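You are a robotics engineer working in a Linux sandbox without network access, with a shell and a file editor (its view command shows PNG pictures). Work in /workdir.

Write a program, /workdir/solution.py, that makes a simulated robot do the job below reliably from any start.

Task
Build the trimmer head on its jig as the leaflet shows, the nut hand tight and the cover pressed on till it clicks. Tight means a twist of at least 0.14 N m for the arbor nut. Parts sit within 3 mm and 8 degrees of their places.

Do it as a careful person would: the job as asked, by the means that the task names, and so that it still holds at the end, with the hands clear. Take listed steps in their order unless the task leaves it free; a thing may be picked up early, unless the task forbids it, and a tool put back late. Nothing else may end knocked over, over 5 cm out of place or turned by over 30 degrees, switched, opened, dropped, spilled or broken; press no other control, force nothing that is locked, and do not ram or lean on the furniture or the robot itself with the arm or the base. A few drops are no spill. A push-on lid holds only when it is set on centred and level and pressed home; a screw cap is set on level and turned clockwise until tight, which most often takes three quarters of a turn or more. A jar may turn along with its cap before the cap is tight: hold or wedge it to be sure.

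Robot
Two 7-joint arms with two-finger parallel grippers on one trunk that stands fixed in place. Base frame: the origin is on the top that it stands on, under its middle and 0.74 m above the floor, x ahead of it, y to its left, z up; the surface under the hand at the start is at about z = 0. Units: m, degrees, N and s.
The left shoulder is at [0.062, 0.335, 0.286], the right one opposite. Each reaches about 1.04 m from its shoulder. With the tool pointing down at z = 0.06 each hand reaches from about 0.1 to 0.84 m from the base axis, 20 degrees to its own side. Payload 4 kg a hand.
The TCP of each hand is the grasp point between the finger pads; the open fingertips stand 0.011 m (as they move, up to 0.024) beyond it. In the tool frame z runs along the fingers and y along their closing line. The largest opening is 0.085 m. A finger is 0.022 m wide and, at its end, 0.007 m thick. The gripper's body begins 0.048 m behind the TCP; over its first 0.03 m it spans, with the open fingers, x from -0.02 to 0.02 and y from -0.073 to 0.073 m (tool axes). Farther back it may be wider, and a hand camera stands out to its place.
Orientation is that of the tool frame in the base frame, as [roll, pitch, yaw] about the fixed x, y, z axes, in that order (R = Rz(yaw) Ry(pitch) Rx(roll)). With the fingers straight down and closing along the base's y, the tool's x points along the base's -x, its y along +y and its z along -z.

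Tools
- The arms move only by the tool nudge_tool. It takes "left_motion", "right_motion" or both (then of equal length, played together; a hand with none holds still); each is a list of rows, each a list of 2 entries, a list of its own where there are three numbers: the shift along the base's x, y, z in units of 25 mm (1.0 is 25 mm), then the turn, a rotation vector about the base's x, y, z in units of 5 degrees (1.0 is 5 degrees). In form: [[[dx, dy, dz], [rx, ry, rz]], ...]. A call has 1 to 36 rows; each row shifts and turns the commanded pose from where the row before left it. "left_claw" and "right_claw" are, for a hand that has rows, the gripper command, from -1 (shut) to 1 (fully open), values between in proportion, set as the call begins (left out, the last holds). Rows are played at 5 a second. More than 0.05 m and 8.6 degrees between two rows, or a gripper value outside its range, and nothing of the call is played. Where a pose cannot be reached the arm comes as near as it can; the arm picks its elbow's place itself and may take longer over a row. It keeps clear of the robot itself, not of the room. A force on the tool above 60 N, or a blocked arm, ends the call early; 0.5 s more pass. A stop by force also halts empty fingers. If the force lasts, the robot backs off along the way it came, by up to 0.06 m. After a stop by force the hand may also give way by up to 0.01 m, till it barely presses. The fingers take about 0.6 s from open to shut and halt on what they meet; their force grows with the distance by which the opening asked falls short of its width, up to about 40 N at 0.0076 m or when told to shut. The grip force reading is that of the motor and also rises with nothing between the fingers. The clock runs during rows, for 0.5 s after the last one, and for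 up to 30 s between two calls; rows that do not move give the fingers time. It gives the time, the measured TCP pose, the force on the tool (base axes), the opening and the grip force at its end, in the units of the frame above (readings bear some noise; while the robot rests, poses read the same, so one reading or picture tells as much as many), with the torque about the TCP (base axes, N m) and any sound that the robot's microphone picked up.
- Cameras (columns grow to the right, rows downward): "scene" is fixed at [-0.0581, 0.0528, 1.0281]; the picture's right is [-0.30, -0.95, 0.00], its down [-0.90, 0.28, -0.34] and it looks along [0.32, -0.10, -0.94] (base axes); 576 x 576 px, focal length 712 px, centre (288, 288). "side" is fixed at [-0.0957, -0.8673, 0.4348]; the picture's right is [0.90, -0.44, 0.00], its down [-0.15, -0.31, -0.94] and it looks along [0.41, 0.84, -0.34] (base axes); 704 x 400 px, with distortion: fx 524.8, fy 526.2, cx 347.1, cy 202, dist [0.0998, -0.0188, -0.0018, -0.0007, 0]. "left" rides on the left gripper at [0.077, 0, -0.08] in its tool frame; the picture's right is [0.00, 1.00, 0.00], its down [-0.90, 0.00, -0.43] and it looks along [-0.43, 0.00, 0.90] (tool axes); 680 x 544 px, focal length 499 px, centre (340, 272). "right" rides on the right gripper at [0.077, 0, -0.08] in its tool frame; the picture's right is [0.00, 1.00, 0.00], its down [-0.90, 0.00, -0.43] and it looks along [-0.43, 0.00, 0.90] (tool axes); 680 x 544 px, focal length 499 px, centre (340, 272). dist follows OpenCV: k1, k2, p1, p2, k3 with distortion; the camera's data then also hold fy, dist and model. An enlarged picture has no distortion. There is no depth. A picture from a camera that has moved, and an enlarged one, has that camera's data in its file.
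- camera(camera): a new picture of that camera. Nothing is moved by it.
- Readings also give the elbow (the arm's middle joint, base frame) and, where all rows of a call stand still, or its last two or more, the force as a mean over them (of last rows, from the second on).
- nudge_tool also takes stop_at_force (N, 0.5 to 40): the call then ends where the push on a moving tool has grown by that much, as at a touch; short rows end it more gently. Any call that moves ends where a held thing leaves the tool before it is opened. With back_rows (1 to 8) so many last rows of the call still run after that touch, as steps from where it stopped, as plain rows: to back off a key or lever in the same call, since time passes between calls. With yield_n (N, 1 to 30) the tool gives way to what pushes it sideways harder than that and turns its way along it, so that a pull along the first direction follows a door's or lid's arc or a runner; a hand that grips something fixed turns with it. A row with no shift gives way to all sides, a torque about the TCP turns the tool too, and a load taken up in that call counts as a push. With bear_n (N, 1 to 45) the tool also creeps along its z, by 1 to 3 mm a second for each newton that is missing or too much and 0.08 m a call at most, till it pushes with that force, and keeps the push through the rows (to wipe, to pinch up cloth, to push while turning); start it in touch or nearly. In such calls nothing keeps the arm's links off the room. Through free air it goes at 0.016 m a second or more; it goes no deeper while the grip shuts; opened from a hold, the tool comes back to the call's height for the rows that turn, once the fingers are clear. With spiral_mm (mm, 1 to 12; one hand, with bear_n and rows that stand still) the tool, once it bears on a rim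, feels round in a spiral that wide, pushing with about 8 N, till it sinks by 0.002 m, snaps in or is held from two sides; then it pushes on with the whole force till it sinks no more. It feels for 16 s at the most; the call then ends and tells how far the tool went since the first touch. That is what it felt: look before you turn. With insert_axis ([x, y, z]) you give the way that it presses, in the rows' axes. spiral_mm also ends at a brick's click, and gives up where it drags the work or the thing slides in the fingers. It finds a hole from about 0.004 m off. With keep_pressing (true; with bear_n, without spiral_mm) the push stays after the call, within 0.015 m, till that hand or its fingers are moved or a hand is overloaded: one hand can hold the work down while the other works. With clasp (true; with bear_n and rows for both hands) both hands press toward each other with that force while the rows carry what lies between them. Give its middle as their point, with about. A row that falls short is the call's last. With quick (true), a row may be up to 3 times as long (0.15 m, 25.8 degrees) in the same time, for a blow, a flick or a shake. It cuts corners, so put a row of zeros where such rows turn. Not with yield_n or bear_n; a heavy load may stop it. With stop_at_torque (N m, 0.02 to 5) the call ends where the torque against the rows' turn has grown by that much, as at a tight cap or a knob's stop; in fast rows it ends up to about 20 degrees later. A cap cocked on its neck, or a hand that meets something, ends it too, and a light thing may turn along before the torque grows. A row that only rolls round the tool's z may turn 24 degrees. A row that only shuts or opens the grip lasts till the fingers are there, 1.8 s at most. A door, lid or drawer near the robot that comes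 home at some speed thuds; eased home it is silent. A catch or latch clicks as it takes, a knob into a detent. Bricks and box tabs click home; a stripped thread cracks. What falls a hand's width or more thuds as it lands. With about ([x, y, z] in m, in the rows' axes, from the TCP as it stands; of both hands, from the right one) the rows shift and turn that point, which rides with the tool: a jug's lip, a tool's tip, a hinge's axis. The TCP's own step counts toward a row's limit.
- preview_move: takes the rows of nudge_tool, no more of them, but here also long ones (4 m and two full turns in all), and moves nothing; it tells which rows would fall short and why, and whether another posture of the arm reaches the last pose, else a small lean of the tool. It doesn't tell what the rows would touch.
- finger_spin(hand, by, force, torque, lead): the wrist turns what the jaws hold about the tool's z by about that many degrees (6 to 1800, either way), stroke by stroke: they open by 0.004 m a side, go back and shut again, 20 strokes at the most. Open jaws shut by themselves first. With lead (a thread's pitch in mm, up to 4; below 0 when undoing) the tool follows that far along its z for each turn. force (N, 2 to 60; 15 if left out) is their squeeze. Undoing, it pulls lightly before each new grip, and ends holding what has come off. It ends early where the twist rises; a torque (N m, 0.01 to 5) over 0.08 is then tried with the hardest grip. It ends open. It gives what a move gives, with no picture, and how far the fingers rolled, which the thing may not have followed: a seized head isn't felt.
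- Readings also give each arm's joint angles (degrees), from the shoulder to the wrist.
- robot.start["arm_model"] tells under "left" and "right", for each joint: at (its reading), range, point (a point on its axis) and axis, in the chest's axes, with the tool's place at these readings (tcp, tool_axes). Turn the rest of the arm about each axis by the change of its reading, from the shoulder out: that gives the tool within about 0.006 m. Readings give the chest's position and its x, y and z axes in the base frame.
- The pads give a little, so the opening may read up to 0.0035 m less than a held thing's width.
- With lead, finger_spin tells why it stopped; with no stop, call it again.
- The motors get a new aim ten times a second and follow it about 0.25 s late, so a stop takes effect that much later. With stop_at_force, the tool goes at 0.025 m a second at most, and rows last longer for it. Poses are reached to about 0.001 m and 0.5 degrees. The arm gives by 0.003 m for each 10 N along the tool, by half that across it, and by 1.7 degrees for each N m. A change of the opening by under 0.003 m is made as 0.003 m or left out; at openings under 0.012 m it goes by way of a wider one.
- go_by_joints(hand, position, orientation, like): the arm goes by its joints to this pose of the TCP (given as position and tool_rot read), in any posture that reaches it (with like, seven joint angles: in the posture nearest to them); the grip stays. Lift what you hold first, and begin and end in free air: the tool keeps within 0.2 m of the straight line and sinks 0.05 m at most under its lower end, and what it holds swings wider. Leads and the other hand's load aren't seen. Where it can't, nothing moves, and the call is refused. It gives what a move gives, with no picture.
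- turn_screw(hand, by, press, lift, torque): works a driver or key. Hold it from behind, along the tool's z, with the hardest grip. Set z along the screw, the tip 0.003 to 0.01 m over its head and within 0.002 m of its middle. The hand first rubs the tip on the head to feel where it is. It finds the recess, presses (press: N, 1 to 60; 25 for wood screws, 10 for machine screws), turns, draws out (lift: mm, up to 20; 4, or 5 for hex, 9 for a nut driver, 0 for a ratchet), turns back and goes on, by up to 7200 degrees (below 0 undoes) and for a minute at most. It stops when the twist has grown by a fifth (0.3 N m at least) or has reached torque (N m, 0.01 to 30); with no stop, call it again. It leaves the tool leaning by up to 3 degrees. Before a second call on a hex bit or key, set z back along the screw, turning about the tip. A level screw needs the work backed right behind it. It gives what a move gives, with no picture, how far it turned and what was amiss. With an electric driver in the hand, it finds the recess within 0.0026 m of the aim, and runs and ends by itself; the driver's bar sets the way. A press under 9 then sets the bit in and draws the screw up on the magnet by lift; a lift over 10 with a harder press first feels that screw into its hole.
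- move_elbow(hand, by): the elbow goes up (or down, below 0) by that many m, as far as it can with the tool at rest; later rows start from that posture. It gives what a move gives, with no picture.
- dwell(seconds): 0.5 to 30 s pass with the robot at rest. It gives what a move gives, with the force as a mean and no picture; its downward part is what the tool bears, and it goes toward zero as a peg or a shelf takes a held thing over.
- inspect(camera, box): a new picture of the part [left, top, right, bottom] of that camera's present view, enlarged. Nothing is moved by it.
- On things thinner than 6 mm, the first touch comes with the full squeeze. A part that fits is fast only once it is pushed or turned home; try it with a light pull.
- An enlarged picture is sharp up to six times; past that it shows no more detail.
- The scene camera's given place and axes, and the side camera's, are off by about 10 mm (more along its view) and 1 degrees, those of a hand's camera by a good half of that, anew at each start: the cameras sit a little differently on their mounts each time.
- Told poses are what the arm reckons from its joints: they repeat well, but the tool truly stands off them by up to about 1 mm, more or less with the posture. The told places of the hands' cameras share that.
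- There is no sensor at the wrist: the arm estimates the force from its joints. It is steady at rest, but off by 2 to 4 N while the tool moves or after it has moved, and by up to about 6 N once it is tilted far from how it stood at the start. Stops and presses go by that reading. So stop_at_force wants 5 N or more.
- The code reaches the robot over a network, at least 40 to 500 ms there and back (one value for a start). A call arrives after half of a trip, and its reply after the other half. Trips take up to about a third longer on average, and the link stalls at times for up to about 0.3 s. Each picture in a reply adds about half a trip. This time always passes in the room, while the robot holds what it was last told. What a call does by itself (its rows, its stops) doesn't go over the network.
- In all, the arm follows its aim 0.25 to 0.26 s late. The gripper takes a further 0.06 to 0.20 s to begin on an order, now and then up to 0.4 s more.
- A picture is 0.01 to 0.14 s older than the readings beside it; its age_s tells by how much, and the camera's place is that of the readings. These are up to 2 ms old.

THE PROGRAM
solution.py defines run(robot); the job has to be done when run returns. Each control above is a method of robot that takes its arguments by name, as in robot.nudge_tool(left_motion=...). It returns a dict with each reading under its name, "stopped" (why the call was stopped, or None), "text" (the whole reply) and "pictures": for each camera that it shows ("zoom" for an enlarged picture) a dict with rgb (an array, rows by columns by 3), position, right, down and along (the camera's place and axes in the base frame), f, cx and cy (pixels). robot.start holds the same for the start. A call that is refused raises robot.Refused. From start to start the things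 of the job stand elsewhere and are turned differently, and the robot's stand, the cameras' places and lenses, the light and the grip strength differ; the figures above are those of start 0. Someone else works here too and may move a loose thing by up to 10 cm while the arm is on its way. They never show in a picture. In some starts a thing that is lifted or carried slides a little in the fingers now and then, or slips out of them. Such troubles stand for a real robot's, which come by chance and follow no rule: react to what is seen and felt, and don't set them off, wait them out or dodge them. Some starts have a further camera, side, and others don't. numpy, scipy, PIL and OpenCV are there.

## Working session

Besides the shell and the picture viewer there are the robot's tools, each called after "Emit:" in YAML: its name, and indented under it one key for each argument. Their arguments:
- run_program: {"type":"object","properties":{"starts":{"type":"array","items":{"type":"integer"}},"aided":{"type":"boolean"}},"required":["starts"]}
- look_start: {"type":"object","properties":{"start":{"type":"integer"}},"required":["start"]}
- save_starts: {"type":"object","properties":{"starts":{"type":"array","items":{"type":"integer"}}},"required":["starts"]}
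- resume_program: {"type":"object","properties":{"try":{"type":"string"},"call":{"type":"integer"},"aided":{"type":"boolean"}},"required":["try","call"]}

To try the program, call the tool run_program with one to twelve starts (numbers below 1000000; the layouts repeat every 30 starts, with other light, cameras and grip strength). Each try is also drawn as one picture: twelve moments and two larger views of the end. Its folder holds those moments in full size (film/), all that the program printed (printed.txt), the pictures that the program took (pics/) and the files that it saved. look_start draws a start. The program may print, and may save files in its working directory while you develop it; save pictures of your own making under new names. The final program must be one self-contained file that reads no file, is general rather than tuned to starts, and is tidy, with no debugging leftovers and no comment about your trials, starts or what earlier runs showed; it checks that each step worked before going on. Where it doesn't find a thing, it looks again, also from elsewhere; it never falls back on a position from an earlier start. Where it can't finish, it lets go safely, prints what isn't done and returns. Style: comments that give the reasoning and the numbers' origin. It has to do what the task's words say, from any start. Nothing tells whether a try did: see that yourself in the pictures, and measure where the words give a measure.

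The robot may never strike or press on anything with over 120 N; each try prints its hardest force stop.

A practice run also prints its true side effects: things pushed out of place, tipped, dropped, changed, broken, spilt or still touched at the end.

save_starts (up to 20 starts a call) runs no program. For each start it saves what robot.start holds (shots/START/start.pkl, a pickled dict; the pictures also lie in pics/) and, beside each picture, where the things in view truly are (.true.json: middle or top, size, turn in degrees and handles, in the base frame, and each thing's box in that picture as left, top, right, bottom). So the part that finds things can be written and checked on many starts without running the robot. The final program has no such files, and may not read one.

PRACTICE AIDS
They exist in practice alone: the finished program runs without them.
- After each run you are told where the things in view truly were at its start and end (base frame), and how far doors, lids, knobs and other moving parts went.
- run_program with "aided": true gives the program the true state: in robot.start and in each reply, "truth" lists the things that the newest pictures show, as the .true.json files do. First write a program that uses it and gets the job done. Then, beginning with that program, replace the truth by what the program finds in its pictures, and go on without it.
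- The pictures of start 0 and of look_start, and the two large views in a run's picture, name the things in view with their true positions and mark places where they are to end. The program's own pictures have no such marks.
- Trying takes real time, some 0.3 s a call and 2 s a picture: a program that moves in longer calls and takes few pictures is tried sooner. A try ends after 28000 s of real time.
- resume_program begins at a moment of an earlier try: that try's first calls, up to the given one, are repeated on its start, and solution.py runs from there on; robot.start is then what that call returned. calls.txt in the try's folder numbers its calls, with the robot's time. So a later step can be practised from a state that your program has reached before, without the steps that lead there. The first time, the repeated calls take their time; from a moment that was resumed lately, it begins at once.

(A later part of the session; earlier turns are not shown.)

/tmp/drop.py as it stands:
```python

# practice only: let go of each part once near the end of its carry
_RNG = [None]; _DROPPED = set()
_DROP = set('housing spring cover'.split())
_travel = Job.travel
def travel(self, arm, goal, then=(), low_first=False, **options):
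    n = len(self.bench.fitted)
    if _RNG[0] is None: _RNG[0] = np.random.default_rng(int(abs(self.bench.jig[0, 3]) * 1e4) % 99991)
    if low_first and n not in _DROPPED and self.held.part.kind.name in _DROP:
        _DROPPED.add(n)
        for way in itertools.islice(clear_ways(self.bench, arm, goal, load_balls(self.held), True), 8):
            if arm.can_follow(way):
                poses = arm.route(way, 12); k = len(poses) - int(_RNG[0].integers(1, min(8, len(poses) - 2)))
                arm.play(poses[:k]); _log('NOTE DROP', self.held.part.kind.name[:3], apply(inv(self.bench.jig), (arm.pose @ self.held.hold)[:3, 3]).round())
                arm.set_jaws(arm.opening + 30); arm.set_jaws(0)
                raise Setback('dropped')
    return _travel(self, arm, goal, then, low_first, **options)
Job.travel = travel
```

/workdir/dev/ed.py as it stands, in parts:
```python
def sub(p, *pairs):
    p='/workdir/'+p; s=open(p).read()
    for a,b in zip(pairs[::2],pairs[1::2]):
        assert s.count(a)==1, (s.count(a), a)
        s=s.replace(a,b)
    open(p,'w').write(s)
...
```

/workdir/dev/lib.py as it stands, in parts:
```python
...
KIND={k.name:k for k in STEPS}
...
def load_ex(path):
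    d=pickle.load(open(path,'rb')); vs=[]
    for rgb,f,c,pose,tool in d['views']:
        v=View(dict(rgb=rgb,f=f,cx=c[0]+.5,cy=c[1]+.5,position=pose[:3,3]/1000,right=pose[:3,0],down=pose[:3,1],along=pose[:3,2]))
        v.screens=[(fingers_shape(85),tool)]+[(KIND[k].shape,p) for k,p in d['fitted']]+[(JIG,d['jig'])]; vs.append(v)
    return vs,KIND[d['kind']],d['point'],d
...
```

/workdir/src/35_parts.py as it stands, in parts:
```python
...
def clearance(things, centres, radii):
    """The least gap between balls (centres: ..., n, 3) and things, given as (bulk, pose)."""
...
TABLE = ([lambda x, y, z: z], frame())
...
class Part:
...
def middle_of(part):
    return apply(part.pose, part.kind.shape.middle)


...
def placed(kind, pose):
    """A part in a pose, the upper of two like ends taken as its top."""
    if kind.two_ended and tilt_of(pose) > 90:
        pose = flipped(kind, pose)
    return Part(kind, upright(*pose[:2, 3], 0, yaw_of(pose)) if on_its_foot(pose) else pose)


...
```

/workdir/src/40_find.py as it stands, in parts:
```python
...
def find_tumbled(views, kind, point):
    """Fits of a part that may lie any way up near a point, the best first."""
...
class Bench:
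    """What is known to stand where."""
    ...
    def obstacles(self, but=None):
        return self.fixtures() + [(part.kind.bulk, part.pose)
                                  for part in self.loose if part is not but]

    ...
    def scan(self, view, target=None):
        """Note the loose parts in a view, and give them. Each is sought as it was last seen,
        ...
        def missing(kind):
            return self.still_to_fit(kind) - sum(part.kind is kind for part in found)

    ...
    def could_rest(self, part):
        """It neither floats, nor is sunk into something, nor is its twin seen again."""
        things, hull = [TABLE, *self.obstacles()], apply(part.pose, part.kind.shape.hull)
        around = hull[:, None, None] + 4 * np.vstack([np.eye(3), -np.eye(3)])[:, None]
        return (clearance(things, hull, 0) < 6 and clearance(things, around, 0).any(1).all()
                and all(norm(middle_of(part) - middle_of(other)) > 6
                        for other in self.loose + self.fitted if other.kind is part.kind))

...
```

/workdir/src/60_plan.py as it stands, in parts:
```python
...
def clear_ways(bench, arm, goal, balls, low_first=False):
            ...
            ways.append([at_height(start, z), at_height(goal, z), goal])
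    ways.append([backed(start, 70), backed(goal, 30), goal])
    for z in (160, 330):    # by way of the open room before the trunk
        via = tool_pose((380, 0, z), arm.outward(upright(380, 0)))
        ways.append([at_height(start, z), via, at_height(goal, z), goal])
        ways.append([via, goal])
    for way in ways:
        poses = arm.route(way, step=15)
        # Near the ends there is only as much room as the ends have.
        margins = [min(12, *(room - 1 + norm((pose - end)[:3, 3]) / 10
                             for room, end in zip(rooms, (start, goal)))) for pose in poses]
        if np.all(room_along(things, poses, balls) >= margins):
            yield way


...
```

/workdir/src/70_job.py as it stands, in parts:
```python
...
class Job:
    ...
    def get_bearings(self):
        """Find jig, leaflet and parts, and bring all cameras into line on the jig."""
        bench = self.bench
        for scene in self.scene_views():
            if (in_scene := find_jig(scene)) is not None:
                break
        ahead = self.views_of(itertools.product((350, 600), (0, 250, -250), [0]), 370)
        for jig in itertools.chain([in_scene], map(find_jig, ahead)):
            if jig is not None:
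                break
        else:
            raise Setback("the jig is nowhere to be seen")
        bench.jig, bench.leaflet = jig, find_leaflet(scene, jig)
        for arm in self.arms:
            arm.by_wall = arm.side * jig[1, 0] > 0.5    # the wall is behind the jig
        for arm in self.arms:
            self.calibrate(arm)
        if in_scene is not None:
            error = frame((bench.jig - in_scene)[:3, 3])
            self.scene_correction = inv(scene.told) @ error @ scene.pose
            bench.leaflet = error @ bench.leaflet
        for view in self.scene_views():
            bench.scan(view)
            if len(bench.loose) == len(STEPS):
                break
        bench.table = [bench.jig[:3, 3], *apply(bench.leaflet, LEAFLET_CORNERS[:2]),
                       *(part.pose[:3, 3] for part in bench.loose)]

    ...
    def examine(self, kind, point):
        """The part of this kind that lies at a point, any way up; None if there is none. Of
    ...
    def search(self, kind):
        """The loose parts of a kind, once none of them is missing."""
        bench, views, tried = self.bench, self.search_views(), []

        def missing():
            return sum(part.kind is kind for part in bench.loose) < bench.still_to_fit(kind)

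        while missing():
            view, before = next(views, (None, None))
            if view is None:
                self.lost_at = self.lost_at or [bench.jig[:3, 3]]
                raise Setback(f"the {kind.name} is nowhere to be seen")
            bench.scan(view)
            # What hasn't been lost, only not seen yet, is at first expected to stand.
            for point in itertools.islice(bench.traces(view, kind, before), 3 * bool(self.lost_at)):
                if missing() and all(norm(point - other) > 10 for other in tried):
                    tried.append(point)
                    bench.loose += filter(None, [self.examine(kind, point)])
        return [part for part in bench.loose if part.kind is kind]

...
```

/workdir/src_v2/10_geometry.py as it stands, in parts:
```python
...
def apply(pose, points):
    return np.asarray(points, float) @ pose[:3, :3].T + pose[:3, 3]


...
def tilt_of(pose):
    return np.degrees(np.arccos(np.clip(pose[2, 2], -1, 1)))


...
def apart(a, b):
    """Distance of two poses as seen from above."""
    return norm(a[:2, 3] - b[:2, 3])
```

```bash
cd /workdir && sed -n 400,900p src/70_job.py
```

```text
    def push_home(self, seat):
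        """Push no harder than it takes: the cover till it clicks, the rest down to the seat."""
        arm, kind = self.arm, self.held.part.kind
        arm.heard = ""
        if not self.lower(seat, kind.snug):
            return False
        for force in (12, 25, 35, 45):
            arm.stay(7, bear_n=force)
            if kind is COVER:
                if "snap" in arm.heard or "click" in arm.heard:
                    return True
            elif force >= kind.press and self.gap_to(seat) < 1.5:
                return True
        return False

    def screw_on(self, seat):
        arm = self.arm
        if not self.lower(seat, THREAD):
            return False
        # The wrist spins about the tool's axis, so that has to be the stud's.
        centred = tool_pose(seat[:3, 3] + [0, 0, THREAD + 5 + finger_tip(self.held.grip.width)],
                            swing_and_heading(arm.pose)[1])
        if apart(arm.pose, centred) > 1.5 or norm(turn_between(arm.pose, centred)) > 2 or (
                arm.pose[2, 3] > centred[2, 3] + 2):
            arm.set_jaws(self.held.grip.width + 8)
            arm.settle(centred, 0.7)
        for _ in range(4):
            arm.take(self.robot.finger_spin(hand=arm.name, by=1800, lead=PITCH, torque=TIGHT))
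            if "torque" in (arm.reply["stopped"] or ""):
                return True
        raise Setback("the nut turns but doesn't get tight")

    def check_seated(self, kind, seat):
        """Look at the part in the head, and from two more sides if that leaves a doubt."""
        def seated(pose):
            # At its full depth a part is guided sideways; spool and knob at last by the cover.
            return abs((pose - seat)[2, 3]) < 2.5 and apart(pose, seat) < 5 and tilt_of(pose) < 6

        view = self.close_up(apply(seat, kind.shape.middle), 1.2 * kind.shape.radius + 10)
        pose, support = best_fit(view, kind.shape, [seat] if kind.keyed else spins(kind, seat), 4,
                                 [1, 1, 1, 2, 2, 5 if kind.period else 0])
        if support < kind.proof or not seated(pose):
            part = self.examine(kind, apply(seat, kind.shape.middle))
            if not part or not seated(part.pose):
                raise Setback(f"the {kind.name} isn't seen in its seat")
            pose = part.pose
        self.bench.fitted.append(Part(kind, upright(*pose[:2, 3], seat[2, 3], yaw_of(pose))))
        self.lost_at = []

    def add(self, kind):
        for _ in range(5):      # a part on its head takes three grasps to stand it up
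            self.take(kind)
            if self.held.fits:
                self.fit()
                return
            self.set_aside()
        raise Setback(f"the {kind.name} can't be gripped the way it goes in")

    # The whole

    def free_hand(self):
        """Empty the hand and bring it clear. A part that has left it is first sought below it."""
        if self.holds():
            self.set_aside()
        elif self.held:
            self.lost_at = [(*self.arm.pose[:2, 3], 20)]
            self.let_go()
        elif self.arm and room_along([TABLE, *self.bench.obstacles()], [self.arm.pose],
                                     hand_balls(self.arm.opening, 0)).min() < 40:
            self.let_go()

    def persist(self, action, attempts):
        for left in reversed(range(attempts)):
            try:
                self.free_hand()
                return action()
            except (Setback, self.robot.Refused) as setback:
                if not left:
                    raise Setback(setback) from setback
                print(f"Trying again, as {setback}.")

    def build(self):
        self.persist(self.get_bearings, 3)
        for kind in STEPS:
            self.persist(self.look_into_head, 3)
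            self.persist(partial(self.add, kind), 10)

    def withdraw(self):
        """Leave with empty hands. What can't be carried off is lowered till it rests."""
        with suppress(Setback, self.robot.Refused):
            self.free_hand()
        with suppress(Setback, self.robot.Refused):
            if self.holds():
                self.arm.feel(raised(self.arm.pose, -self.arm.pose[2, 3]), TOUCH, 5)
                self.let_go()
        for arm in sorted(self.arms, key=lambda arm: arm is not self.arm):
            with suppress(Setback, self.robot.Refused):
                self.park(arm)


def run(robot):
    job = Job(robot)
    try:
        job.build()
        print("The trimmer head is built.")
    except Setback as setback:
        left = ", ".join(kind.name for kind in STEPS[len(job.bench.fitted):])
        print(f"Stopped, as {setback}. Not fitted: {left}.")
    finally:
        job.withdraw()
```

```bash
cd /workdir && cat build.sh drop.sh && cat dev/debug.py && cat dev/lib.py dev/ed.py && ls dev
```

```text
#!/bin/sh
cd /workdir; if [ "$1" = final ]; then cat src/*.py > solution.py; else cat src/*.py dev/debug.py $1 > solution.py; fi; python3 -m py_compile solution.py
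#!/bin/sh
cd /workdir; sed "s/DROPKINDS/'$*'.split()/" dev/drop.py > /tmp/drop.py; ./build.sh /tmp/drop.py


# ---- development only ----
import time as _time, traceback as _tb
np.set_printoptions(precision=1, suppress=True, linewidth=200)
_N = [0]; _JOB = [None]
def _log(*a):
    with open('log.txt', 'a') as f: print(' '.join(' '.join(str(x) for x in a).split()), file=f)
def _P6(p): return np.r_[p[:3, 3], Rotation.from_matrix(p[:3, :3]).as_euler('ZYX', True)[::-1]] if tilt_of(p) < 80 or tilt_of(p) > 100 else np.r_[p[:3,3], p[:3,2], p[2,:2]]
def _name(sh): return next((k.name for k in STEPS if k.shape is sh), 'jig')
def _draw(v, items, name):
    im = (255 * (v.rgb[:, :, ::-1] / 255.) ** .7).astype(np.uint8).copy()
    for sh, pose in items:
        P, _, Q, d = v.match(sh, pose, 3); px = v.project(apply(pose, P))
        for p, dd in zip(px, d): cv2.circle(im, tuple(int(round(a * 16)) for a in p), 18, (0, 255, 0) if dd < 2 else (0, 0, 255), -1, cv2.LINE_AA, 4)
    _N[0] += 1; cv2.imwrite(f'd{_N[0]:03d}_{name}.jpg', im); return f'#{_N[0]}'
def _caller(n=3): return _tb.extract_stack()[-n].name
_best_fit = best_fit
def best_fit(view, shape, poses, *a, **k):
    p, s = _best_fit(view, shape, poses, *a, **k); c = _caller()
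    if c not in ('identify', 'find_jig', 'calibrate'): _log('  fit', c, _name(shape), _P6(p), f'{s:.2f}', _draw(view, [(shape, p)], c + '_' + _name(shape)))
    elif c == 'calibrate' and s < .65: _log('  fit', c, f'{s:.2f}', _draw(view, [(shape, p)], c))
    return p, s
_identify = identify; _ID = []
def identify(view, kind, guess):
    p, s = _identify(view, kind, guess); _ID.append(f'{kind.name[:3]}{"F" * bool(tilt_of(p) > 40)}({p[0,3]:.0f},{p[1,3]:.0f}){s:.2f}') if s > .4 else 0; return p, s
_scan = Bench.scan
def scan(self, view, *a, **k):
    _ID.clear(); t = _time.process_time(); f = _scan(self, view, *a, **k)
    _log('  scan', *_ID, '->', [p.kind.name[:3] for p in f], f'{_time.process_time() - t:.1f}s', _draw(view, [(p.kind.shape, p.pose) for p in f], 'scan')); return f
Bench.scan = scan
_take = Arm.take
def take(self, reply):
    _take(self, reply)
    st = [f.name for f in _tb.extract_stack() if f.name not in ('take', 'play', 'wrapped', 'follow')][-2:]
    extra = {k[:22]: str(v)[:150] for k, v in reply.items() if not k.startswith(('left', 'right', 'chest', 'stopped in', 'arm_model')) and k not in ('text', 'pictures', 'truth', 'time_s') and v}
    if 'changed by as much' in extra.get('stopped', ''): extra['stopped'] = 'touch'
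    if 'out of reach' in reply['text']: extra['reach'] = [l[:200] for l in reply['text'].split('\n') if 'out of reach' in l]
    _log('.', self.name[0], reply['time_s'], '/'.join(st), self.pose[:3, 3], 'h%.0f t%.0f' % (swing_and_heading(self.pose)[1], 180 - tilt_of(self.pose)), 'F', self.force.round(), f'w{self.opening:.1f}', extra or '', ('J' + str(np.round(reply[self.name + '_joint angles']).astype(int)) + ' E%.0f' % (self.side * (1000 * reply[self.name + '_elbow'][1] - self.shoulder[1]))) * ('cruise' in st or 'take_posture' in st))
Arm.take = take
_cf = Arm.can_follow
def can_follow(self, poses):
    pm = self.robot.preview_move; out = []
    class R:
        Refused = self.robot.Refused
        def preview_move(s, **k): r = pm(**k); out.append(r['text']); return r
    rb, self.robot = self.robot, R()
    try: ok = _cf(self, poses)
    finally: self.robot = rb
    if not ok: _log('  no way', self.name[0], len(poses), poses[-1][:3, 3].round(), 'h%.0f t%.0f' % (swing_and_heading(poses[-1])[1], 180 - tilt_of(poses[-1])), (out or ['refused'])[0][:230])
    return ok
Arm.can_follow = can_follow
def _after(name, f):
    g = getattr(Job, name)
    def wrapped(self, *a, **k):
        try: r = g(self, *a, **k)
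        except Setback as e: _log('SETBACK', name, e); raise
        f(self, r, *a); return r
    setattr(Job, name, wrapped)
_after('calibrate', lambda j, r, arm: _log('cal', arm.name, _P6(arm.correction), _P6(j.bench.jig)))
_after('stand_off', lambda j, r, parts: _log('grasp', r.part.kind.name, r.arm.name, f'cost {r.cost:.0f} open {r.opening:.0f} width {r.grip.width}', 'fits' * bool(r.fits), r.hold[:3, 3]))
_find_hold = find_hold
def find_hold(view, kind, hold):
    h, s = _find_hold(view, kind, hold); _log('  load', _P6(frame(axes=DOWN) @ h), f'{s:.2f}', _draw(view, [(kind.shape, h)], 'load')); return h, s
_find_tumbled = find_tumbled
def find_tumbled(views, kind, point):
    import pickle
    t = _time.process_time(); f = _find_tumbled(views, kind, point); t = _time.process_time() - t
    if f:
        ids = [_draw(v, [(kind.shape, f[0][0])], 'examine_' + kind.name) for v in views]
        _log('  examine', kind.name, point, '->', apply(f[0][0], kind.shape.middle), 'tilt %.0f' % tilt_of(f[0][0]), f'{t:.0f}s', f'{f[0][1]:.2f}', *ids)
        b = _JOB[0].bench
        pickle.dump(dict(kind=kind.name, point=point, jig=b.jig, fitted=[(p.kind.name, p.pose) for p in b.fitted], views=[(v.rgb, v.f, v.centre, v.pose, v.screens[0][1]) for v in views]), open(f'ex{_N[0]:03d}.pkl', 'wb'))
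    return f
_init = Job.__init__
def init(self, robot): _init(self, robot); _JOB[0] = self
Job.__init__ = init
_so = Job.stand_off
def stand_off(self, parts):
    import pickle; b = self.bench
    pickle.dump(dict(jig=b.jig, leaflet=b.leaflet, table=b.table, fitted=[(p.kind.name, p.pose) for p in b.fitted], loose=[(p.kind.name, p.pose) for p in b.loose], parts=[b.loose.index(p) for p in parts], shoulders=[a.shoulder for a in self.arms], poses=[a.pose for a in self.arms]), open(f'so{_N[0]:03d}.pkl', 'wb'))
    return _so(self, parts)
Job.stand_off = stand_off
_after('line_up', lambda j, r, seat: _log('  seat', _P6(inv(seat) @ r)))
_after('lower', lambda j, r, seat, f: _log('  lowered', r, f'gap {j.gap_to(seat):.1f}', (j.arm.pose @ j.held.hold)[:2, 3] - seat[:2, 3]))
_after('add', lambda j, r, kind: _log('FITTED', kind.name))
_changes = changes
def changes(before, view, level):
    m = _changes(before, view, level); _N[0] += 1
    cv2.imwrite(f'd{_N[0]:03d}_diff.jpg', np.hstack([(255 * (view.rgb[:, :, ::-1] / 255.) ** .7).astype(np.uint8), cv2.cvtColor((255 * m).astype(np.uint8), cv2.COLOR_GRAY2BGR)])); return m
_refine = refine
def refine(views, shape, pose, spread, reach):
    p, s = _refine(views, shape, pose, spread, reach)
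    if len(views) == 1 and _caller() == 'examine': _log('  verify', f'{s:.2f}', _draw(views[0], [(shape, p)], 'verify'))
    return p, s
import pickle,glob,sys,json,time,os
for f in sorted(glob.glob('/workdir/src/*.py')): exec(compile(open(f).read(),f,'exec'))
np.set_printoptions(precision=2,suppress=True,linewidth=200)
TRUTH={int(k):v for k,v in json.load(open('/workdir/truth30.json')).items()}
def bright(v): return (255*(v.rgb[:,:,::-1]/255.)**.65).astype(np.uint8).copy()
def draw(v,items,name=None):
    im=bright(v)
    for sh,pose in items:
        P,N,Q,d=v.match(sh,pose,3); px=v.project(apply(pose,P))
        for p,dd in zip(px,d): cv2.circle(im,tuple(int(round(a*16)) for a in p),18,(0,255,0) if dd<1.5 else (0,0,255),-1,cv2.LINE_AA,4)
    if name: cv2.imwrite(f'/workdir/pics/{name}.png',im)
    return im
def load_view(path, corr=None):
    j=json.load(open(path.replace('.png','.json'))); j['rgb']=cv2.imread(path)[:,:,::-1].copy()
    return View(j) if corr is None else View(j, frame(corr[:3], Rotation.from_euler('xyz',corr[3:],True).as_matrix()))
MOUNT=frame((77,0,-80),Rotation.from_matrix(np.column_stack([[0,1,0],[-.9035,0,-.4286],[-.4286,0,.9035]])).as_matrix())
import re
_TH={}
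def raw_for(d,n):
    f=glob.glob(f'{d}/d{n:03d}_*')[0]; a=cv2.resize(cv2.imread(f),(64,64),interpolation=cv2.INTER_AREA).astype(float)
    if d not in _TH: _TH[d]={g:cv2.resize(255*(cv2.imread(g,cv2.IMREAD_REDUCED_COLOR_4)/255.)**.7,(64,64),interpolation=cv2.INTER_AREA) for g in glob.glob(d+'/pics/*.png')}
    return min((np.abs(a-b).mean(),g) for g,b in _TH[d].items())[1]
def cals(d): return {l.split()[1][0]:np.array(re.sub(r'[\[\]]',' ',l).split()[2:],float) for l in open(d+'/log.txt') if l.startswith('cal')}
def P6(p): return np.r_[p[:3, 3], Rotation.from_matrix(p[:3, :3]).as_euler('xyz', True)]
def fromP6(c): return frame(c[:3], Rotation.from_euler('xyz',c[3:],True).as_matrix())
KIND={k.name:k for k in STEPS}
def fake_arm(name,shoulder,pose):
    a=Arm.__new__(Arm); a.name,a.shoulder,a.pose,a.mount=name,shoulder,pose,MOUNT; a.side=np.sign(shoulder[1]); a.by_wall=False; return a
def load_so(path):
    d=pickle.load(open(path,'rb')); b=Bench(d['shoulders']); b.jig,b.leaflet,b.table=d['jig'],d['leaflet'],d['table']
    b.fitted=[Part(KIND[k],p) for k,p in d['fitted']]; b.loose=[Part(KIND[k],p) for k,p in d['loose']]
    return b,[fake_arm(*a) for a in zip(('left','right'),d['shoulders'],d['poses'])],[b.loose[i] for i in d['parts']]
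def load_ex(path):
    d=pickle.load(open(path,'rb')); vs=[]
    for rgb,f,c,pose,tool in d['views']:
        v=View(dict(rgb=rgb,f=f,cx=c[0]+.5,cy=c[1]+.5,position=pose[:3,3]/1000,right=pose[:3,0],down=pose[:3,1],along=pose[:3,2]))
        v.screens=[(fingers_shape(85),tool)]+[(KIND[k].shape,p) for k,p in d['fitted']]+[(JIG,d['jig'])]; vs.append(v)
    return vs,KIND[d['kind']],d['point'],d
def set_view(e):
    v=load_view('/workdir/'+e['f'],e['cal']); tool=v.told@inv(mount_of(e)); jig=fromP6(e['jig']); k=KIND[e['kind']]
    v.screens=[(fingers_shape(e['w']),tool),(JIG,jig)]+[(q.shape,jig@upright(0,*q.seats[0])) for q in STEPS[:e['nf']] if q is not EYELET]
    pose=fromP6(e['p'])
    if e['what']=='load': pose=tool@frame(axes=DOWN)@pose
    return v,k,pose,tool
MOUNT=pickle.load(open('/workdir/dev/mount.pkl','rb'))
_MT={}
def mount_of(e):
    s=int(e['d'].split('start')[1]); side='left' if np.allclose(cals('/workdir/'+e['d'])['l'][:6],e['cal']) else 'right'
    if s>29: return MOUNT
    if (s,side) not in _MT:
        class R: start=pickle.load(open(f'/workdir/shots/{s}/start.pkl','rb'))
        _MT[s,side]=Arm(R,side).mount
    return _MT[s,side]
def sub(p, *pairs):
    p='/workdir/'+p; s=open(p).read()
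    for a,b in zip(pairs[::2],pairs[1::2]):
        assert s.count(a)==1, (s.count(a), a)
        s=s.replace(a,b)
    open(p,'w').write(s)
def between(p, a, b, new):
    p='/workdir/'+p; s=open(p).read(); assert s.count(a)==1,(s.count(a),a); i=s.index(a); j=s.index(b,i+1) if b else len(s)
    open(p,'w').write(s[:i]+new+s[j:])
allex.py
arm_old.py
b3.py
base0.py
base1.py
bundle.py
bundle2.py
cal0.pkl
cal1.pkl
debug.py
drop.py
e1.py
e2.py
e3.py
e4.py
e5.py
e6.py
e7.py
ed.py
lib.py
loads.py
log.py
m1.py
m2.py
m3.py
m4.py
m5.py
m6.py
m7.py
mech.py
mkset.py
mont.py
mount.pkl
set.pkl
shapes_fit.py
showex.py
sm.py
springs.pkl
state26.pkl
sw.py
t1.py
t10.py
t11.py
t12.py
t13.py
t2.py
t3.py
t4.py
t5.py
t6.py
t7.py
t8.py
t9.py
tri.py
```

```bash
cd /workdir && cat dev/sm.py dev/showex.py dev/mont.py; ls runs | tail -30; df -h . | tail -1
```

```text
import os,sys,glob,re
for a in sys.argv[1:]:
  for d in sorted(glob.glob(f'/workdir/runs/{a}*')):
    try: L=open(d+'/log.txt').read().split('\n')
    except OSError: continue
    out=[]; cur=''
    for i,l in enumerate(L):
        w=l.split()
        if not w: continue
        if w[0]=='grasp': cur+=f' {w[1][:3]}:{w[2][0]}{w[4]}'
        elif w[0]=='lowered': cur+=f' g{w[3]}' + ('' if w[1]=='True' else '!')
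        elif 'lower/stay' in l: cur+=' SP'
        elif w[0]=='no': cur+='~'
        elif w[0]=='fit' and w[1]=='check_seated': cur+=' c'+w[-2].lstrip('0')
        elif w[0]=='load' and float(w[-2])<.65: cur+=' L'+w[-2][1:]
        elif w[0]=='examine': cur+=f' x{w[-5]}/{w[-3][1:]}'
        elif w[0]=='verify': cur+='v'+w[1][2:]
        elif w[0]=='FITTED': cur+=' |'
        elif w[0]=='NOTE': cur+=f' <{i+1}:'+' '.join(w[1:])+'>'
        elif w[0]=='SETBACK' and not L[i-1].startswith('SETBACK'): cur+=f' [{i+1}:'+' '.join(w[2:])[:70]+']'
        if 'hardest press' in l and 'PRESS' not in cur: cur+=f' PRESS@{i+1}'
        m=re.search(r"'heard': '([^']*)'",l)
        if m: cur+=f' *{m.group(1)}*'
    if not os.environ.get('V'): cur=re.sub(r' g-?[0-9.]+(?=[ ~]|$)| c[0-9.]+','',cur)
    print(d.split('/')[-1],re.sub('~{3,}','~~~',cur)[:1200])
exec(open('/workdir/dev/lib.py').read())
ims=[]
for p in sys.argv[1:]:
    vs,k,pt,d=load_ex('runs/'+p.replace('_','_start')+'.pkl'); b=Bench([]); b.jig=d['jig']; b.fitted=[Part(KIND[a],q) for a,q in d['fitted']]; F=find_tumbled(vs,k,pt); pose,s=next((x for x in F if b.could_rest(placed(k,x[0]))),F[0]); ims+=[draw(v,[(k.shape,pose)]) for v in vs]
    print(p,apply(inv(d['jig'])@pose,k.shape.middle).round(),round(tilt_of(pose)),np.array([v.support(k.shape,pose) for v in vs]),pose is F[0][0])
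ims=[cv2.resize(i,(500,400),interpolation=cv2.INTER_AREA) for i in ims]
while len(ims)%4: ims.append(ims[0]*0)
cv2.imwrite('pics/a.png',np.vstack([np.hstack(ims[i:i+4]) for i in range(0,len(ims),4)]))
import sys,cv2,numpy as np,os
# usage: mont.py out cols width gamma files...
out,cols,w,g=sys.argv[1],int(sys.argv[2]),int(sys.argv[3]),float(sys.argv[4])
I=[]
for f in sys.argv[5:]:
    im=cv2.imread(f); h=int(w*0.8); s=min(w/im.shape[1],h/im.shape[0])
    im=cv2.resize(im,None,fx=s,fy=s,interpolation=cv2.INTER_AREA); im=(255*(im/255.)**g).astype(np.uint8)
    c=np.zeros((h,w,3),np.uint8); c[:im.shape[0],:im.shape[1]]=im[:h,:w]
    cv2.putText(c,'/'.join(f.split('/')[-2:])[:-4][-30:],(4,16),0,0.5,(0,255,255),1); I.append(c)
while len(I)%cols: I.append(np.zeros_like(I[0]))
cv2.imwrite('/workdir/pics/'+out+'.png',np.vstack([np.hstack(I[i:i+cols]) for i in range(0,len(I),cols)]))
031_start22
031_start25
032_start10
032_start14
032_start15
032_start18
032_start20
032_start23
032_start24
032_start27
032_start28
032_start29
033_start10
033_start12
033_start19
033_start29
033_start5
033_start7
034_start2
035_start2
036_start10
036_start21
036_start29
036_start35
037_start10
037_start11
037_start12
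037_start19
037_start7
037_start8
/dev/vda        252G  6.8G   75G   9% /
```

```bash
cd /workdir && rm -rf src_v3 && cp -r src src_v3 && cat > /tmp/e.py <<'EOF'
exec(open('/workdir/dev/ed.py').read())
sub('src/60_plan.py',
'''        # Near the ends there is only as much room as the ends have.
        margins = [min(12, *(room - 1 + norm((pose - end)[:3, 3]) / 10
                             for room, end in zip(rooms, (start, goal)))) for pose in poses]
''','''        # Near and above the ends there is only as much room as the ends have.
        margins = [min(12, *(room - 1 + apart(pose, end) / 10
                             for room, end in zip(rooms, (start, goal)))) for pose in poses]
''')
sub('src/40_find.py',
'''        return (clearance(things, hull, 0) < 6 and clearance(things, around, 0).any(1).all()
                and all(''','''        sunk = np.mean(~clearance(things, around, 0).any(1))
        return (clearance(things, hull, 0) < 6 and sunk < 0.02
                and all(''')
EOF
python3 /tmp/e.py; ls runs/037_start11/*.pkl; python3 dev/sm.py 037; cat dev/drop.py; cat dev/mkset.py | head -40
```

```text
runs/037_start11/ex007.pkl
runs/037_start11/ex012.pkl
runs/037_start11/ex021.pkl
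runs/037_start11/ex033.pkl
runs/037_start11/ex043.pkl
runs/037_start11/ex049.pkl
runs/037_start11/ex055.pkl
runs/037_start11/ex064.pkl
runs/037_start11/ex095.pkl
runs/037_start11/ex099.pkl
runs/037_start11/ex124.pkl
runs/037_start11/so001.pkl
runs/037_start11/so016.pkl
runs/037_start11/so028.pkl
runs/037_start11/so056.pkl
runs/037_start11/so059.pkl
runs/037_start11/so065.pkl
runs/037_start11/so070.pkl
runs/037_start11/so075.pkl
runs/037_start11/so080.pkl
runs/037_start11/so084.pkl
runs/037_start11/so089.pkl
runs/037_start11/so100.pkl
runs/037_start11/so105.pkl
runs/037_start11/so108.pkl
runs/037_start11/so113.pkl
runs/037_start11/so118.pkl
runs/037_start11/so125.pkl
037_start10  hou:l138 hou:l5 <57:DROP hou [-78. -7. 80.]> [60:dropped] x9/.58v54 hou:l12 | nut:r7 | eye:r8 | eye:l8 | spr:l109 [182:the spring is no longer under the hand] spr:l111 spr:l4 <218:DROP spr [ 0. 0. 113.]> [221:dropped] x69/.24 x179/.75v60 spr:l21 | spo:l8 | kno:r4 SP | cov:r8 <328:DROP cov [ 1. -1. 134.]> [331:dropped] x1/.78v69 cov:r24 *snap* |
037_start11  hou:l5 <34:DROP hou [ 4. 11. 80.]> [37:dropped] x0/.53 x0/.87 hou:r4 [68:the housing is no longer under the hand] x0/.87 hou:r4 [95:the housing is no longer under the hand] x0/.88v10v19v11 x0/.79v19v16v21 x0/.89v11v10v13 x0/.71v50 hou:l234 [154:the fingers shut to 4 mm, which isn't the housing] hou:r4 [165:the housing is no longer under the hand] x5/.89v91 hou:r7 SP | nut:r17 | eye:l7 | eye:l105 eye:l8 | spr:r4 <306:DROP spr [ -1. 0. 123.]> [309:dropped] x58/.22 x4/.68v70 spr:l22 | spo:r8 [359:the part has slipped from the right hand] spo:r8 | kno:l18 | cov:r8 <428:DROP cov [ -0. 1. 154.]> [431:dropped] x0/.71v69 cov:r23 *snap* |
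037_start12  hou:r6 [25:the housing is no longer under the hand] hou:r6 <39:DROP hou [-19. 52. 81.]> [42:dropped] x10/.73v73 hou:r8 | nut:l7 | eye:l8 | eye:l109 eye:l8 | spr:r115 spr:r5 <200:DROP spr [ -0. 35. 122.]> [203:dropped] x58/.27 x143/.35 x70/.25 x40/.49v32v54 spr:l24 | spo:r10 | kno:r4 | cov:l8 <316:DROP cov [ -1. -24. 154.]> [319:dropped] cov:l8 [334:the cover is no longer under the hand] x178/.56v71 cov:r245 x179/.72v70 cov:l240 L.56 *thud* [380:the part has slipped from the left hand] x179/.58v69 cov:l240 [398:the part has slipped from the left hand] x179/.59v68 cov:l240 [417:the part has slipped from the left hand] x179/.59v59 cov:l240 L.62 L.59 cov:l15 cov:l15 cov:l15 cov:l15 cov:l15 cov:l15 cov:l15 x179/.60v60 cov:l240 L.54 cov:l9 [507:the cover is no longer under the hand] cov:l10 cov:l10 cov:l10 cov:l10 cov:l10 cov:l10 cov:l10 cov:l10 [552:the cover is no longer under the hand] cov:l10 [562:the cover is no longer under the hand] cov:l10 cov:l10 cov:l10 cov:l10 [587:the cover is no longer under the hand] cov:l11 [597:the cover is no longer under the hand]
037_start19  hou:r4 <35:DROP hou [38. 23. 81.]> [38:dropped] x9/.47v51 hou:r12 [53:the housing is no longer under the hand] hou:r4 | nut:l7 SP | eye:l7 | eye:l25 | spr:l4 L.59 <174:DROP spr [ 1. -0. 102.]> [177:dropped] x82/.15 x9/.65v58 spr:l20 L.62 L.61 SP g6.7! L.63 SP g8.9! L.59 SP | spo:l8 | kno:l4 | cov:l8 <300:DROP cov [ -1. -1. 155.]> [303:dropped] x0/.78v72 cov:l24 *snap* |
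037_start7  hou:r4 <31:DROP hou [ 5. 21. 81.]> [34:dropped] x48/.81v88 hou:l22 hou:l21 L.44 | nut:r113 nut:r8 SP | eye:r8 | eye:l118 eye:l8 |~~~ spr:r36 <200:DROP spr [-23. 25. 123.]> [203:dropped] x72/.17 x36/.29 x81/.24 x125/.59v65 spr:r40 | spo:l33 | kno:l4 L.63 | cov:r8 <319:DROP cov [ 1. -13. 154.]> [322:dropped] x23/.76v73 cov:r31 *snap* |
037_start8  hou:r4 <34:DROP hou [27. 73. 81.]> [37:dropped] x8/.69v73 hou:r7 | nut:r30 | eye:r8 | eye:r130 eye:r8 | spr:r38 [176:there is no clear way to the jig with the spring]

# practice only: let go of each part once near the end of its carry
_RNG = [None]; _DROPPED = set()
_DROP = set(DROPKINDS)
_travel = Job.travel
def travel(self, arm, goal, then=(), low_first=False, **options):
    n = len(self.bench.fitted)
    if _RNG[0] is None: _RNG[0] = np.random.default_rng(int(abs(self.bench.jig[0, 3]) * 1e4) % 99991)
    if low_first and n not in _DROPPED and self.held.part.kind.name in _DROP:
        _DROPPED.add(n)
        for way in itertools.islice(clear_ways(self.bench, arm, goal, load_balls(self.held), True), 8):
            if arm.can_follow(way):
                poses = arm.route(way, 12); k = len(poses) - int(_RNG[0].integers(1, min(8, len(poses) - 2)))
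                arm.play(poses[:k]); _log('NOTE DROP', self.held.part.kind.name[:3], apply(inv(self.bench.jig), (arm.pose @ self.held.hold)[:3, 3]).round())
                arm.set_jaws(arm.opening + 30); arm.set_jaws(0)
                raise Setback('dropped')
    return _travel(self, arm, goal, then, low_first, **options)
Job.travel = travel
exec(open('/workdir/dev/lib.py').read())
S=[]
for d in sorted(glob.glob('runs/03[26]*')+glob.glob('runs/030*')+glob.glob('runs/033*')):
    L=open(d+'/log.txt').read().split('\n'); c=cals(d)
    if len(c)<2: continue
    nf=0
    for i,l in enumerate(L):
        nf+=l.startswith('FITTED')
        m=re.match(r'fit (take|check_seated) (\w+)|(load)',l)
        if not m: continue
        p=np.array(re.search(r'\[(.*?)\]',l)[1].split(),float)
        if len(p)!=6: continue
        n=int(l.split('#')[1]); last=[x for x in L[:i] if x.startswith('. ')][-1]; side=last[2]
        S.append(dict(d=d,n=n,f=raw_for(d,n),cal=c[side][:6],jig=c['r'][6:],what=m[1] or 'load',kind=STEPS[nf].name,nf=nf,p=p,w=float(re.search(r' w([-\d.]+)',last)[1]),s=float(l.split()[-2])))
pickle.dump(S,open('dev/set.pkl','wb')); print(len(S))
```

```bash
cd /workdir && cat > /tmp/t.py <<'EOF'
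exec(open('/workdir/dev/lib.py').read())
for p in ['037_start11/ex007','037_start11/ex012','037_start11/ex021','037_start11/ex033','037_start11/ex043','037_start11/ex049','037_start11/ex055']:
    vs,k,pt,d=load_ex('runs/'+p+'.pkl'); b=Bench([]); b.jig=d['jig']; b.fitted=[Part(KIND[a],q) for a,q in d['fitted']]; F=find_tumbled(vs,k,pt)
    for pose,s in F[:2]:
        part=placed(k,pose)
        things, hull = [TABLE, *b.obstacles()], apply(part.pose, part.kind.shape.hull)
        around = hull[:, None, None] + 4 * np.vstack([np.eye(3), -np.eye(3)])[:, None]
        print(p, apply(inv(b.jig),pose[:3,3]).round(1), round(tilt_of(pose),1), round(s,2), len(hull), np.sum(~clearance(things, around, 0).any(1)), b.could_rest(part))
EOF
python3 /tmp/t.py; sed -n 30,165p runs/037_start11/log.txt | grep -v '^\. ' | cut -c1-170
```

```text
037_start11/ex007 [-54.7 -43.8   9.1] 0.5 0.53 330 3 True
037_start11/ex007 [-54.7 -43.8   9.1] 0.5 0.53 330 4 True
037_start11/ex012 [-54.4 -43.6   9.6] 0.3 0.87 330 3 True
037_start11/ex012 [-54.4 -43.6   9.6] 0.3 0.87 330 4 True
037_start11/ex021 [-54.4 -43.9   9.6] 0.3 0.87 330 4 True
037_start11/ex021 [-54.4 -43.9   9.6] 0.3 0.87 330 4 True
037_start11/ex033 [-54.3 -43.7   9.5] 0.3 0.88 330 3 True
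037_start11/ex033 [-54.3 -43.7   9.5] 0.3 0.88 330 4 True
037_start11/ex043 [-54.3 -43.5   9.7] 0.3 0.79 330 4 True
037_start11/ex043 [-54.3 -43.5   9.7] 0.3 0.79 330 4 True
037_start11/ex049 [-54.5 -44.1   9.5] 0.3 0.89 330 4 True
037_start11/ex049 [-54.5 -44.1   9.5] 0.3 0.89 330 4 True
037_start11/ex055 [-54.2 -43.4  10. ] 0.4 0.71 330 4 True
037_start11/ex055 [-54.2 -43.4  10. ] 0.4 0.71 330 3 True
load [ -1. 49.1 -42.3 0. 0. 61.3] 0.70 #4
NOTE DROP hou [ 4. 11. 80.]
SETBACK add dropped
scan spo(161,26)0.47 nut(127,143)0.62 eye(314,3)0.79 spr(311,212)0.66 -> ['eye', 'spr', 'nut', 'spo'] 0.5s #5
examine housing [251.2 52.9 25.7] -> [250.8 55.9 27.1] tilt 0 15s 0.53 #6 #7
scan eye(315,3)0.68 spr(310,213)0.64 nut(125,141)0.76 spo(161,24)0.52 -> ['nut', 'spr', 'eye', 'spo'] 0.4s #8
scan kno(134,-162)0.87 eye(300,-154)0.81 cov(483,-167)0.59 nut(129,145)0.86 spr(311,212)0.46 eye(315,5)0.77 spo(165,30)0.82 -> ['kno', 'spo', 'nut', 'eye', 'eye', 'cov', 
examine housing [258.6 62. 21.3] -> [251.2 56. 27.6] tilt 0 12s 0.87 #11 #12
scan kno(133,-162)0.74 spo(166,30)0.83 nut(129,145)0.87 eye(300,-154)0.78 eye(315,4)0.82 cov(483,-167)0.58 spr(311,213)0.49 -> ['spo', 'kno', 'nut', 'eye', 'eye', 'cov', 
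scan spo(162,24)0.50 nut(126,141)0.83 eye(316,3)0.74 spr(311,213)0.64 -> ['nut', 'eye', 'spr', 'spo'] 0.4s #14
scan nut(125,143)0.77 eye(316,4)0.60 spo(162,26)0.87 -> ['spo', 'nut', 'eye'] 0.5s #15
scan eye(316,3)0.62 hou(251,54)0.84 -> ['eye', 'hou'] 1.4s #16
grasp housing right cost 4 open 21 width 5 fits [ 0. -49.4 42.3]
scan eye(302,-157)0.68 spo(160,24)0.58 eye(315,3)0.65 -> ['spo', 'eye', 'eye', 'hou'] 1.0s #17
fit take housing [249.9 55.6 -0. 0. 0. -55. ] 0.17 #18
SETBACK add the housing is no longer under the hand
scan nut(125,142)0.89 spo(161,25)0.79 eye(316,4)0.71 -> ['spo', 'nut', 'eye'] 0.5s #19
examine housing [251.9 57.5 22. ] -> [251.1 55.6 27.6] tilt 0 12s 0.87 #20 #21
scan spr(311,214)0.60 spo(161,25)0.44 nut(126,142)0.72 eye(316,3)0.69 -> ['nut', 'eye', 'spr', 'spo'] 0.4s #22
scan kno(134,-162)0.88 cov(483,-167)0.61 eye(300,-154)0.78 nut(129,145)0.85 eye(315,5)0.78 spr(311,212)0.46 spo(166,30)0.86 -> ['kno', 'spo', 'nut', 'eye', 'eye', 'cov', 
scan kno(133,-162)0.74 spo(166,30)0.83 nut(129,145)0.87 eye(300,-154)0.78 eye(315,4)0.76 cov(483,-167)0.59 spr(311,212)0.50 -> ['spo', 'kno', 'nut', 'eye', 'eye', 'cov', 
scan spo(162,25)0.50 nut(126,141)0.78 eye(316,3)0.71 spr(310,214)0.59 -> ['nut', 'eye', 'spr', 'spo'] 0.4s #26
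scan nut(125,143)0.81 eye(316,4)0.67 spo(161,26)0.88 -> ['spo', 'nut', 'eye'] 0.5s #27
scan eye(316,3)0.64 hou(251,55)0.79 hou(251,55)0.84 -> ['eye', 'hou'] 1.5s #28
grasp housing right cost 4 open 21 width 5 fits [ -0. -49.4 42.3]
scan spo(161,25)0.58 eye(315,4)0.56 -> ['spo', 'eye', 'hou'] 0.9s #29
fit take housing [246.8 49.9 1.7 0. 0. 125.7] 0.24 #30
SETBACK add the housing is no longer under the hand
scan nut(125,142)0.90 spo(161,25)0.75 eye(316,3)0.68 -> ['nut', 'spo', 'eye'] 0.5s #31
examine housing [251.7 57.3 22. ] -> [251.3 55.8 27.5] tilt 0 11s 0.88 #32 #33
verify 0.10 #34
verify 0.19 #35
verify 0.11 #36
scan spr(310,214)0.65 nut(126,141)0.71 spo(161,24)0.42 eye(316,3)0.65 -> ['nut', 'spr', 'eye', 'spo'] 0.5s #37
scan kno(134,-162)0.88 eye(300,-154)0.79 cov(483,-167)0.59 nut(129,145)0.81 spr(311,213)0.54 eye(315,4)0.76 spo(165,30)0.80 -> ['kno', 'spo', 'nut', 'eye', 'eye', 'cov', 
scan kno(133,-162)0.73 spo(166,30)0.84 nut(129,145)0.86 eye(300,-154)0.78 eye(315,5)0.80 cov(483,-167)0.58 spr(312,213)0.53 -> ['spo', 'kno', 'nut', 'eye', 'eye', 'cov', 
scan spo(161,24)0.53 nut(126,141)0.83 eye(316,3)0.71 spr(310,212)0.55 -> ['nut', 'eye', 'spo', 'spr'] 0.4s #41
examine housing [246.7 48.4 21.4] -> [251.3 56. 27.7] tilt 0 12s 0.79 #42 #43
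verify 0.19 #44
verify 0.16 #45
verify 0.21 #46
scan nut(126,143)0.76 eye(317,4)0.71 spo(162,26)0.89 -> ['spo', 'nut', 'eye'] 0.5s #47
examine housing [261.8 54.7 21.2] -> [251.1 55.4 27.5] tilt 0 12s 0.89 #48 #49
verify 0.11 #50
verify 0.10 #51
verify 0.13 #52
scan eye(316,3)0.64 -> ['eye'] 1.4s #53
examine housing [234. 50. 10.] -> [251.3 56.1 28. ] tilt 0 11s 0.71 #54 #55
verify 0.50 #56
grasp housing left cost 234 open 51 width 43 [ 6.9 -30.3 17.9]
scan kno(130,-165)0.63 eye(298,-158)0.51 nut(125,142)0.85 eye(314,2)0.81 houF(249,54)0.51 -> ['nut', 'eye', 'kno', 'hou', 'eye'] 1.3s #57
fit take housing [248.9 53.8 45. 179.9 -0.1 -54.4] 0.54 #58
SETBACK add the fingers shut to 4 mm, which isn't the housing
scan spr(311,212)0.64 spo(159,24)0.62 nut(127,143)0.73 eye(315,4)0.82 hou(236,70)0.69 hou(236,70)0.58 -> ['eye', 'spo', 'nut', 'spr', 'hou'] 1.4s #59
grasp housing right cost 4 open 21 width 5 fits [ 0. -49.4 42.3]
scan eye(302,-157)0.71 eye(316,3)0.68 spo(159,22)0.52 -> ['eye', 'eye', 'spo', 'hou'] 1.0s #60
fit take housing [231.5 65.2 -0.2 0. 0. 130.8] 0.23 #61
SETBACK add the housing is no longer under the hand
```

```bash
cd /workdir && cat > /tmp/e.py <<'EOF'
exec(open('/workdir/dev/ed.py').read())
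sub('src/40_find.py', 'sunk < 0.02', 'sunk < 0.03')
sub('src/70_job.py',
'''            bench.scan(view)
            # What hasn't been lost''','''            for part in bench.scan(view):   # where it went missing, it may only seem to stand
                point = middle_of(part)
                if part.kind is kind and is_new(point) and any(
                        norm((point - place)[:2]) < 25 for place in self.lost_at):
                    bench.loose.remove(part)
                    bench.loose.append(self.examine(kind, point) or part)
            # What hasn't been lost''',
'''                if missing() and all(norm(point - other) > 10 for other in tried):
                    tried.append(point)
                    bench.loose''','''                if missing() and is_new(point):
                    bench.loose''',
'''        while missing():
''','''        def is_new(point):
            if any(norm(point - other) < 10 for other in tried):
                return False
            tried.append(point)
            return True

        while missing():
''')
EOF
python3 /tmp/e.py; grep -h "spring\|^load" runs/037_start19/log.txt | grep -v '^\. ' | cut -c1-150; grep -h "fit take spring\|check_seated spring" runs/037*/log.txt
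```

```text
load [ -0.3 49. -42.2 -0. 0.1 44.9] 0.80 #4
load [ -0.4 49.1 -42.6 -0.2 0.2 45.4] 0.70 #14
load [ -0.5 49. -42.6 -0.2 0.2 45.4] 0.70 #15
load [ 0.1 -0.1 -27.1 0.1 0.1 60.2] 0.91 #19
load [ 0.1 -0.1 -27.2 0.1 0. 60.3] 0.95 #20
load [ 0.4 0. -30. -0.2 0.5 -179.7] 0.78 #24
load [ 0.4 -0. -30.1 -0.2 0.4 -179.7] 0.72 #25
load [ 0.2 -0. -28.7 -0. 0.2 -179.6] 0.87 #29
load [ 0.1 0.1 -28.8 -0. 0.2 -179. ] 0.68 #30
grasp spring left cost 4 open 50 width 34.4 fits [ 0. -0. 30.1]
fit take spring [671.1 202. -0.2 0. 0. -30. ] 0.65 #33
load [ 0.1 -0.1 -31.1 -0.5 -0. -15.2] 0.59 #34
examine spring [584.6 113.4 6.3] -> [606.3 123.8 -14.4] tilt 82 12s 0.15 #36 #37
examine spring [550.8 -3.8 76. ] -> [551.2 -3.5 59.7] tilt 9 13s 0.65 #40 #41
grasp spring left cost 20 open 50 width 34.4 fits [-0. -0. 30.1]
fit take spring [551.2 -1.2 55.8 0.8 -0.1 132.5] 0.68 #44
load [ 0.4 -0. -30.6 0.3 -0. 75.2] 0.62 #45
load [ 0.5 -0.2 -30.6 0.2 -0.1 75.2] 0.61 #46
load [ 0.6 -0. -30.2 0.3 -0.2 75.2] 0.63 #47
load [ -1.6 0.5 -36.3 0.8 -0.3 75.2] 0.59 #48
fit check_seated spring [550.3 -4.4 49. -0.1 0.2 74.6] 0.81 #49
FITTED spring
load [ -0.2 0.1 -47.9 0.5 0.1 15. ] 0.80 #52
load [ -0.1 0.1 -47.7 0.5 0. 15. ] 0.81 #53
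load [ -0.9 -0.2 -27.1 0.1 1.5 29.6] 0.84 #57
load [ -0.9 -0.2 -27.2 0. 1.5 29.6] 0.81 #58
load [ 0.4 -0.1 -30. 0.6 0.1 74.9] 0.90 #62
load [ -0.5 -0.2 -30.4 0.3 -0. 165.3] 0.90 #69
load [ -0.5 -0.1 -30.4 0.3 0. 165.3] 0.89 #70
fit take spring [ 774.4 175.4 -0. 0. 0. -150. ] 0.02 #34
fit take spring [ 775.2 91.7 -0.3 0. 0. -120. ] 0.84 #37
fit take spring [587.3 194.8 -0. 0. 0. -90. ] 0.87 #41
fit take spring [549.6 -5.7 48.3 -0.8 -1.1 -76.9] 0.86 #52
fit check_seated spring [550.5 -5.7 49.5 0.2 -0.5 -74.6] 0.95 #55
fit take spring [311.4 213.8 -0.1 0. 0. 30. ] 0.58 #91
fit take spring [303.4 98.4 51. 5.2 1. -49.1] 0.68 #102
fit check_seated spring [ 304.3 99.4 48.7 -0.8 -0. -134.4] 0.86 #105
fit take spring [ 153.3 332. 0.2 0. 0. -150. ] 0.72 #37
fit take spring [ 300.8 262.1 0.5 0. 0. -120. ] 0.81 #41
fit take spring [305.6 139.3 68.9 -36.4 -18.9 156.9] 0.56 #58
fit check_seated spring [ 305.5 99.2 48.9 0.5 0.5 -119.8] 0.93 #61
fit take spring [671.1 202. -0.2 0. 0. -30. ] 0.65 #33
fit take spring [551.2 -1.2 55.8 0.8 -0.1 132.5] 0.68 #44
fit check_seated spring [550.3 -4.4 49. -0.1 0.2 74.6] 0.81 #49
fit take spring [148.8 240.8 0.1 0. 0. 30. ] 0.66 #39
fit take spring [ 332.2 26.6 70.3 -54.1 -4.2 -145.8] 0.67 #55
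fit check_seated spring [355.5 0.1 49. -0.4 -0.8 165.3] 0.90 #58
fit take spring [ 54. 217.8 -0.4 0. 0. 120. ] 0.78 #34
```

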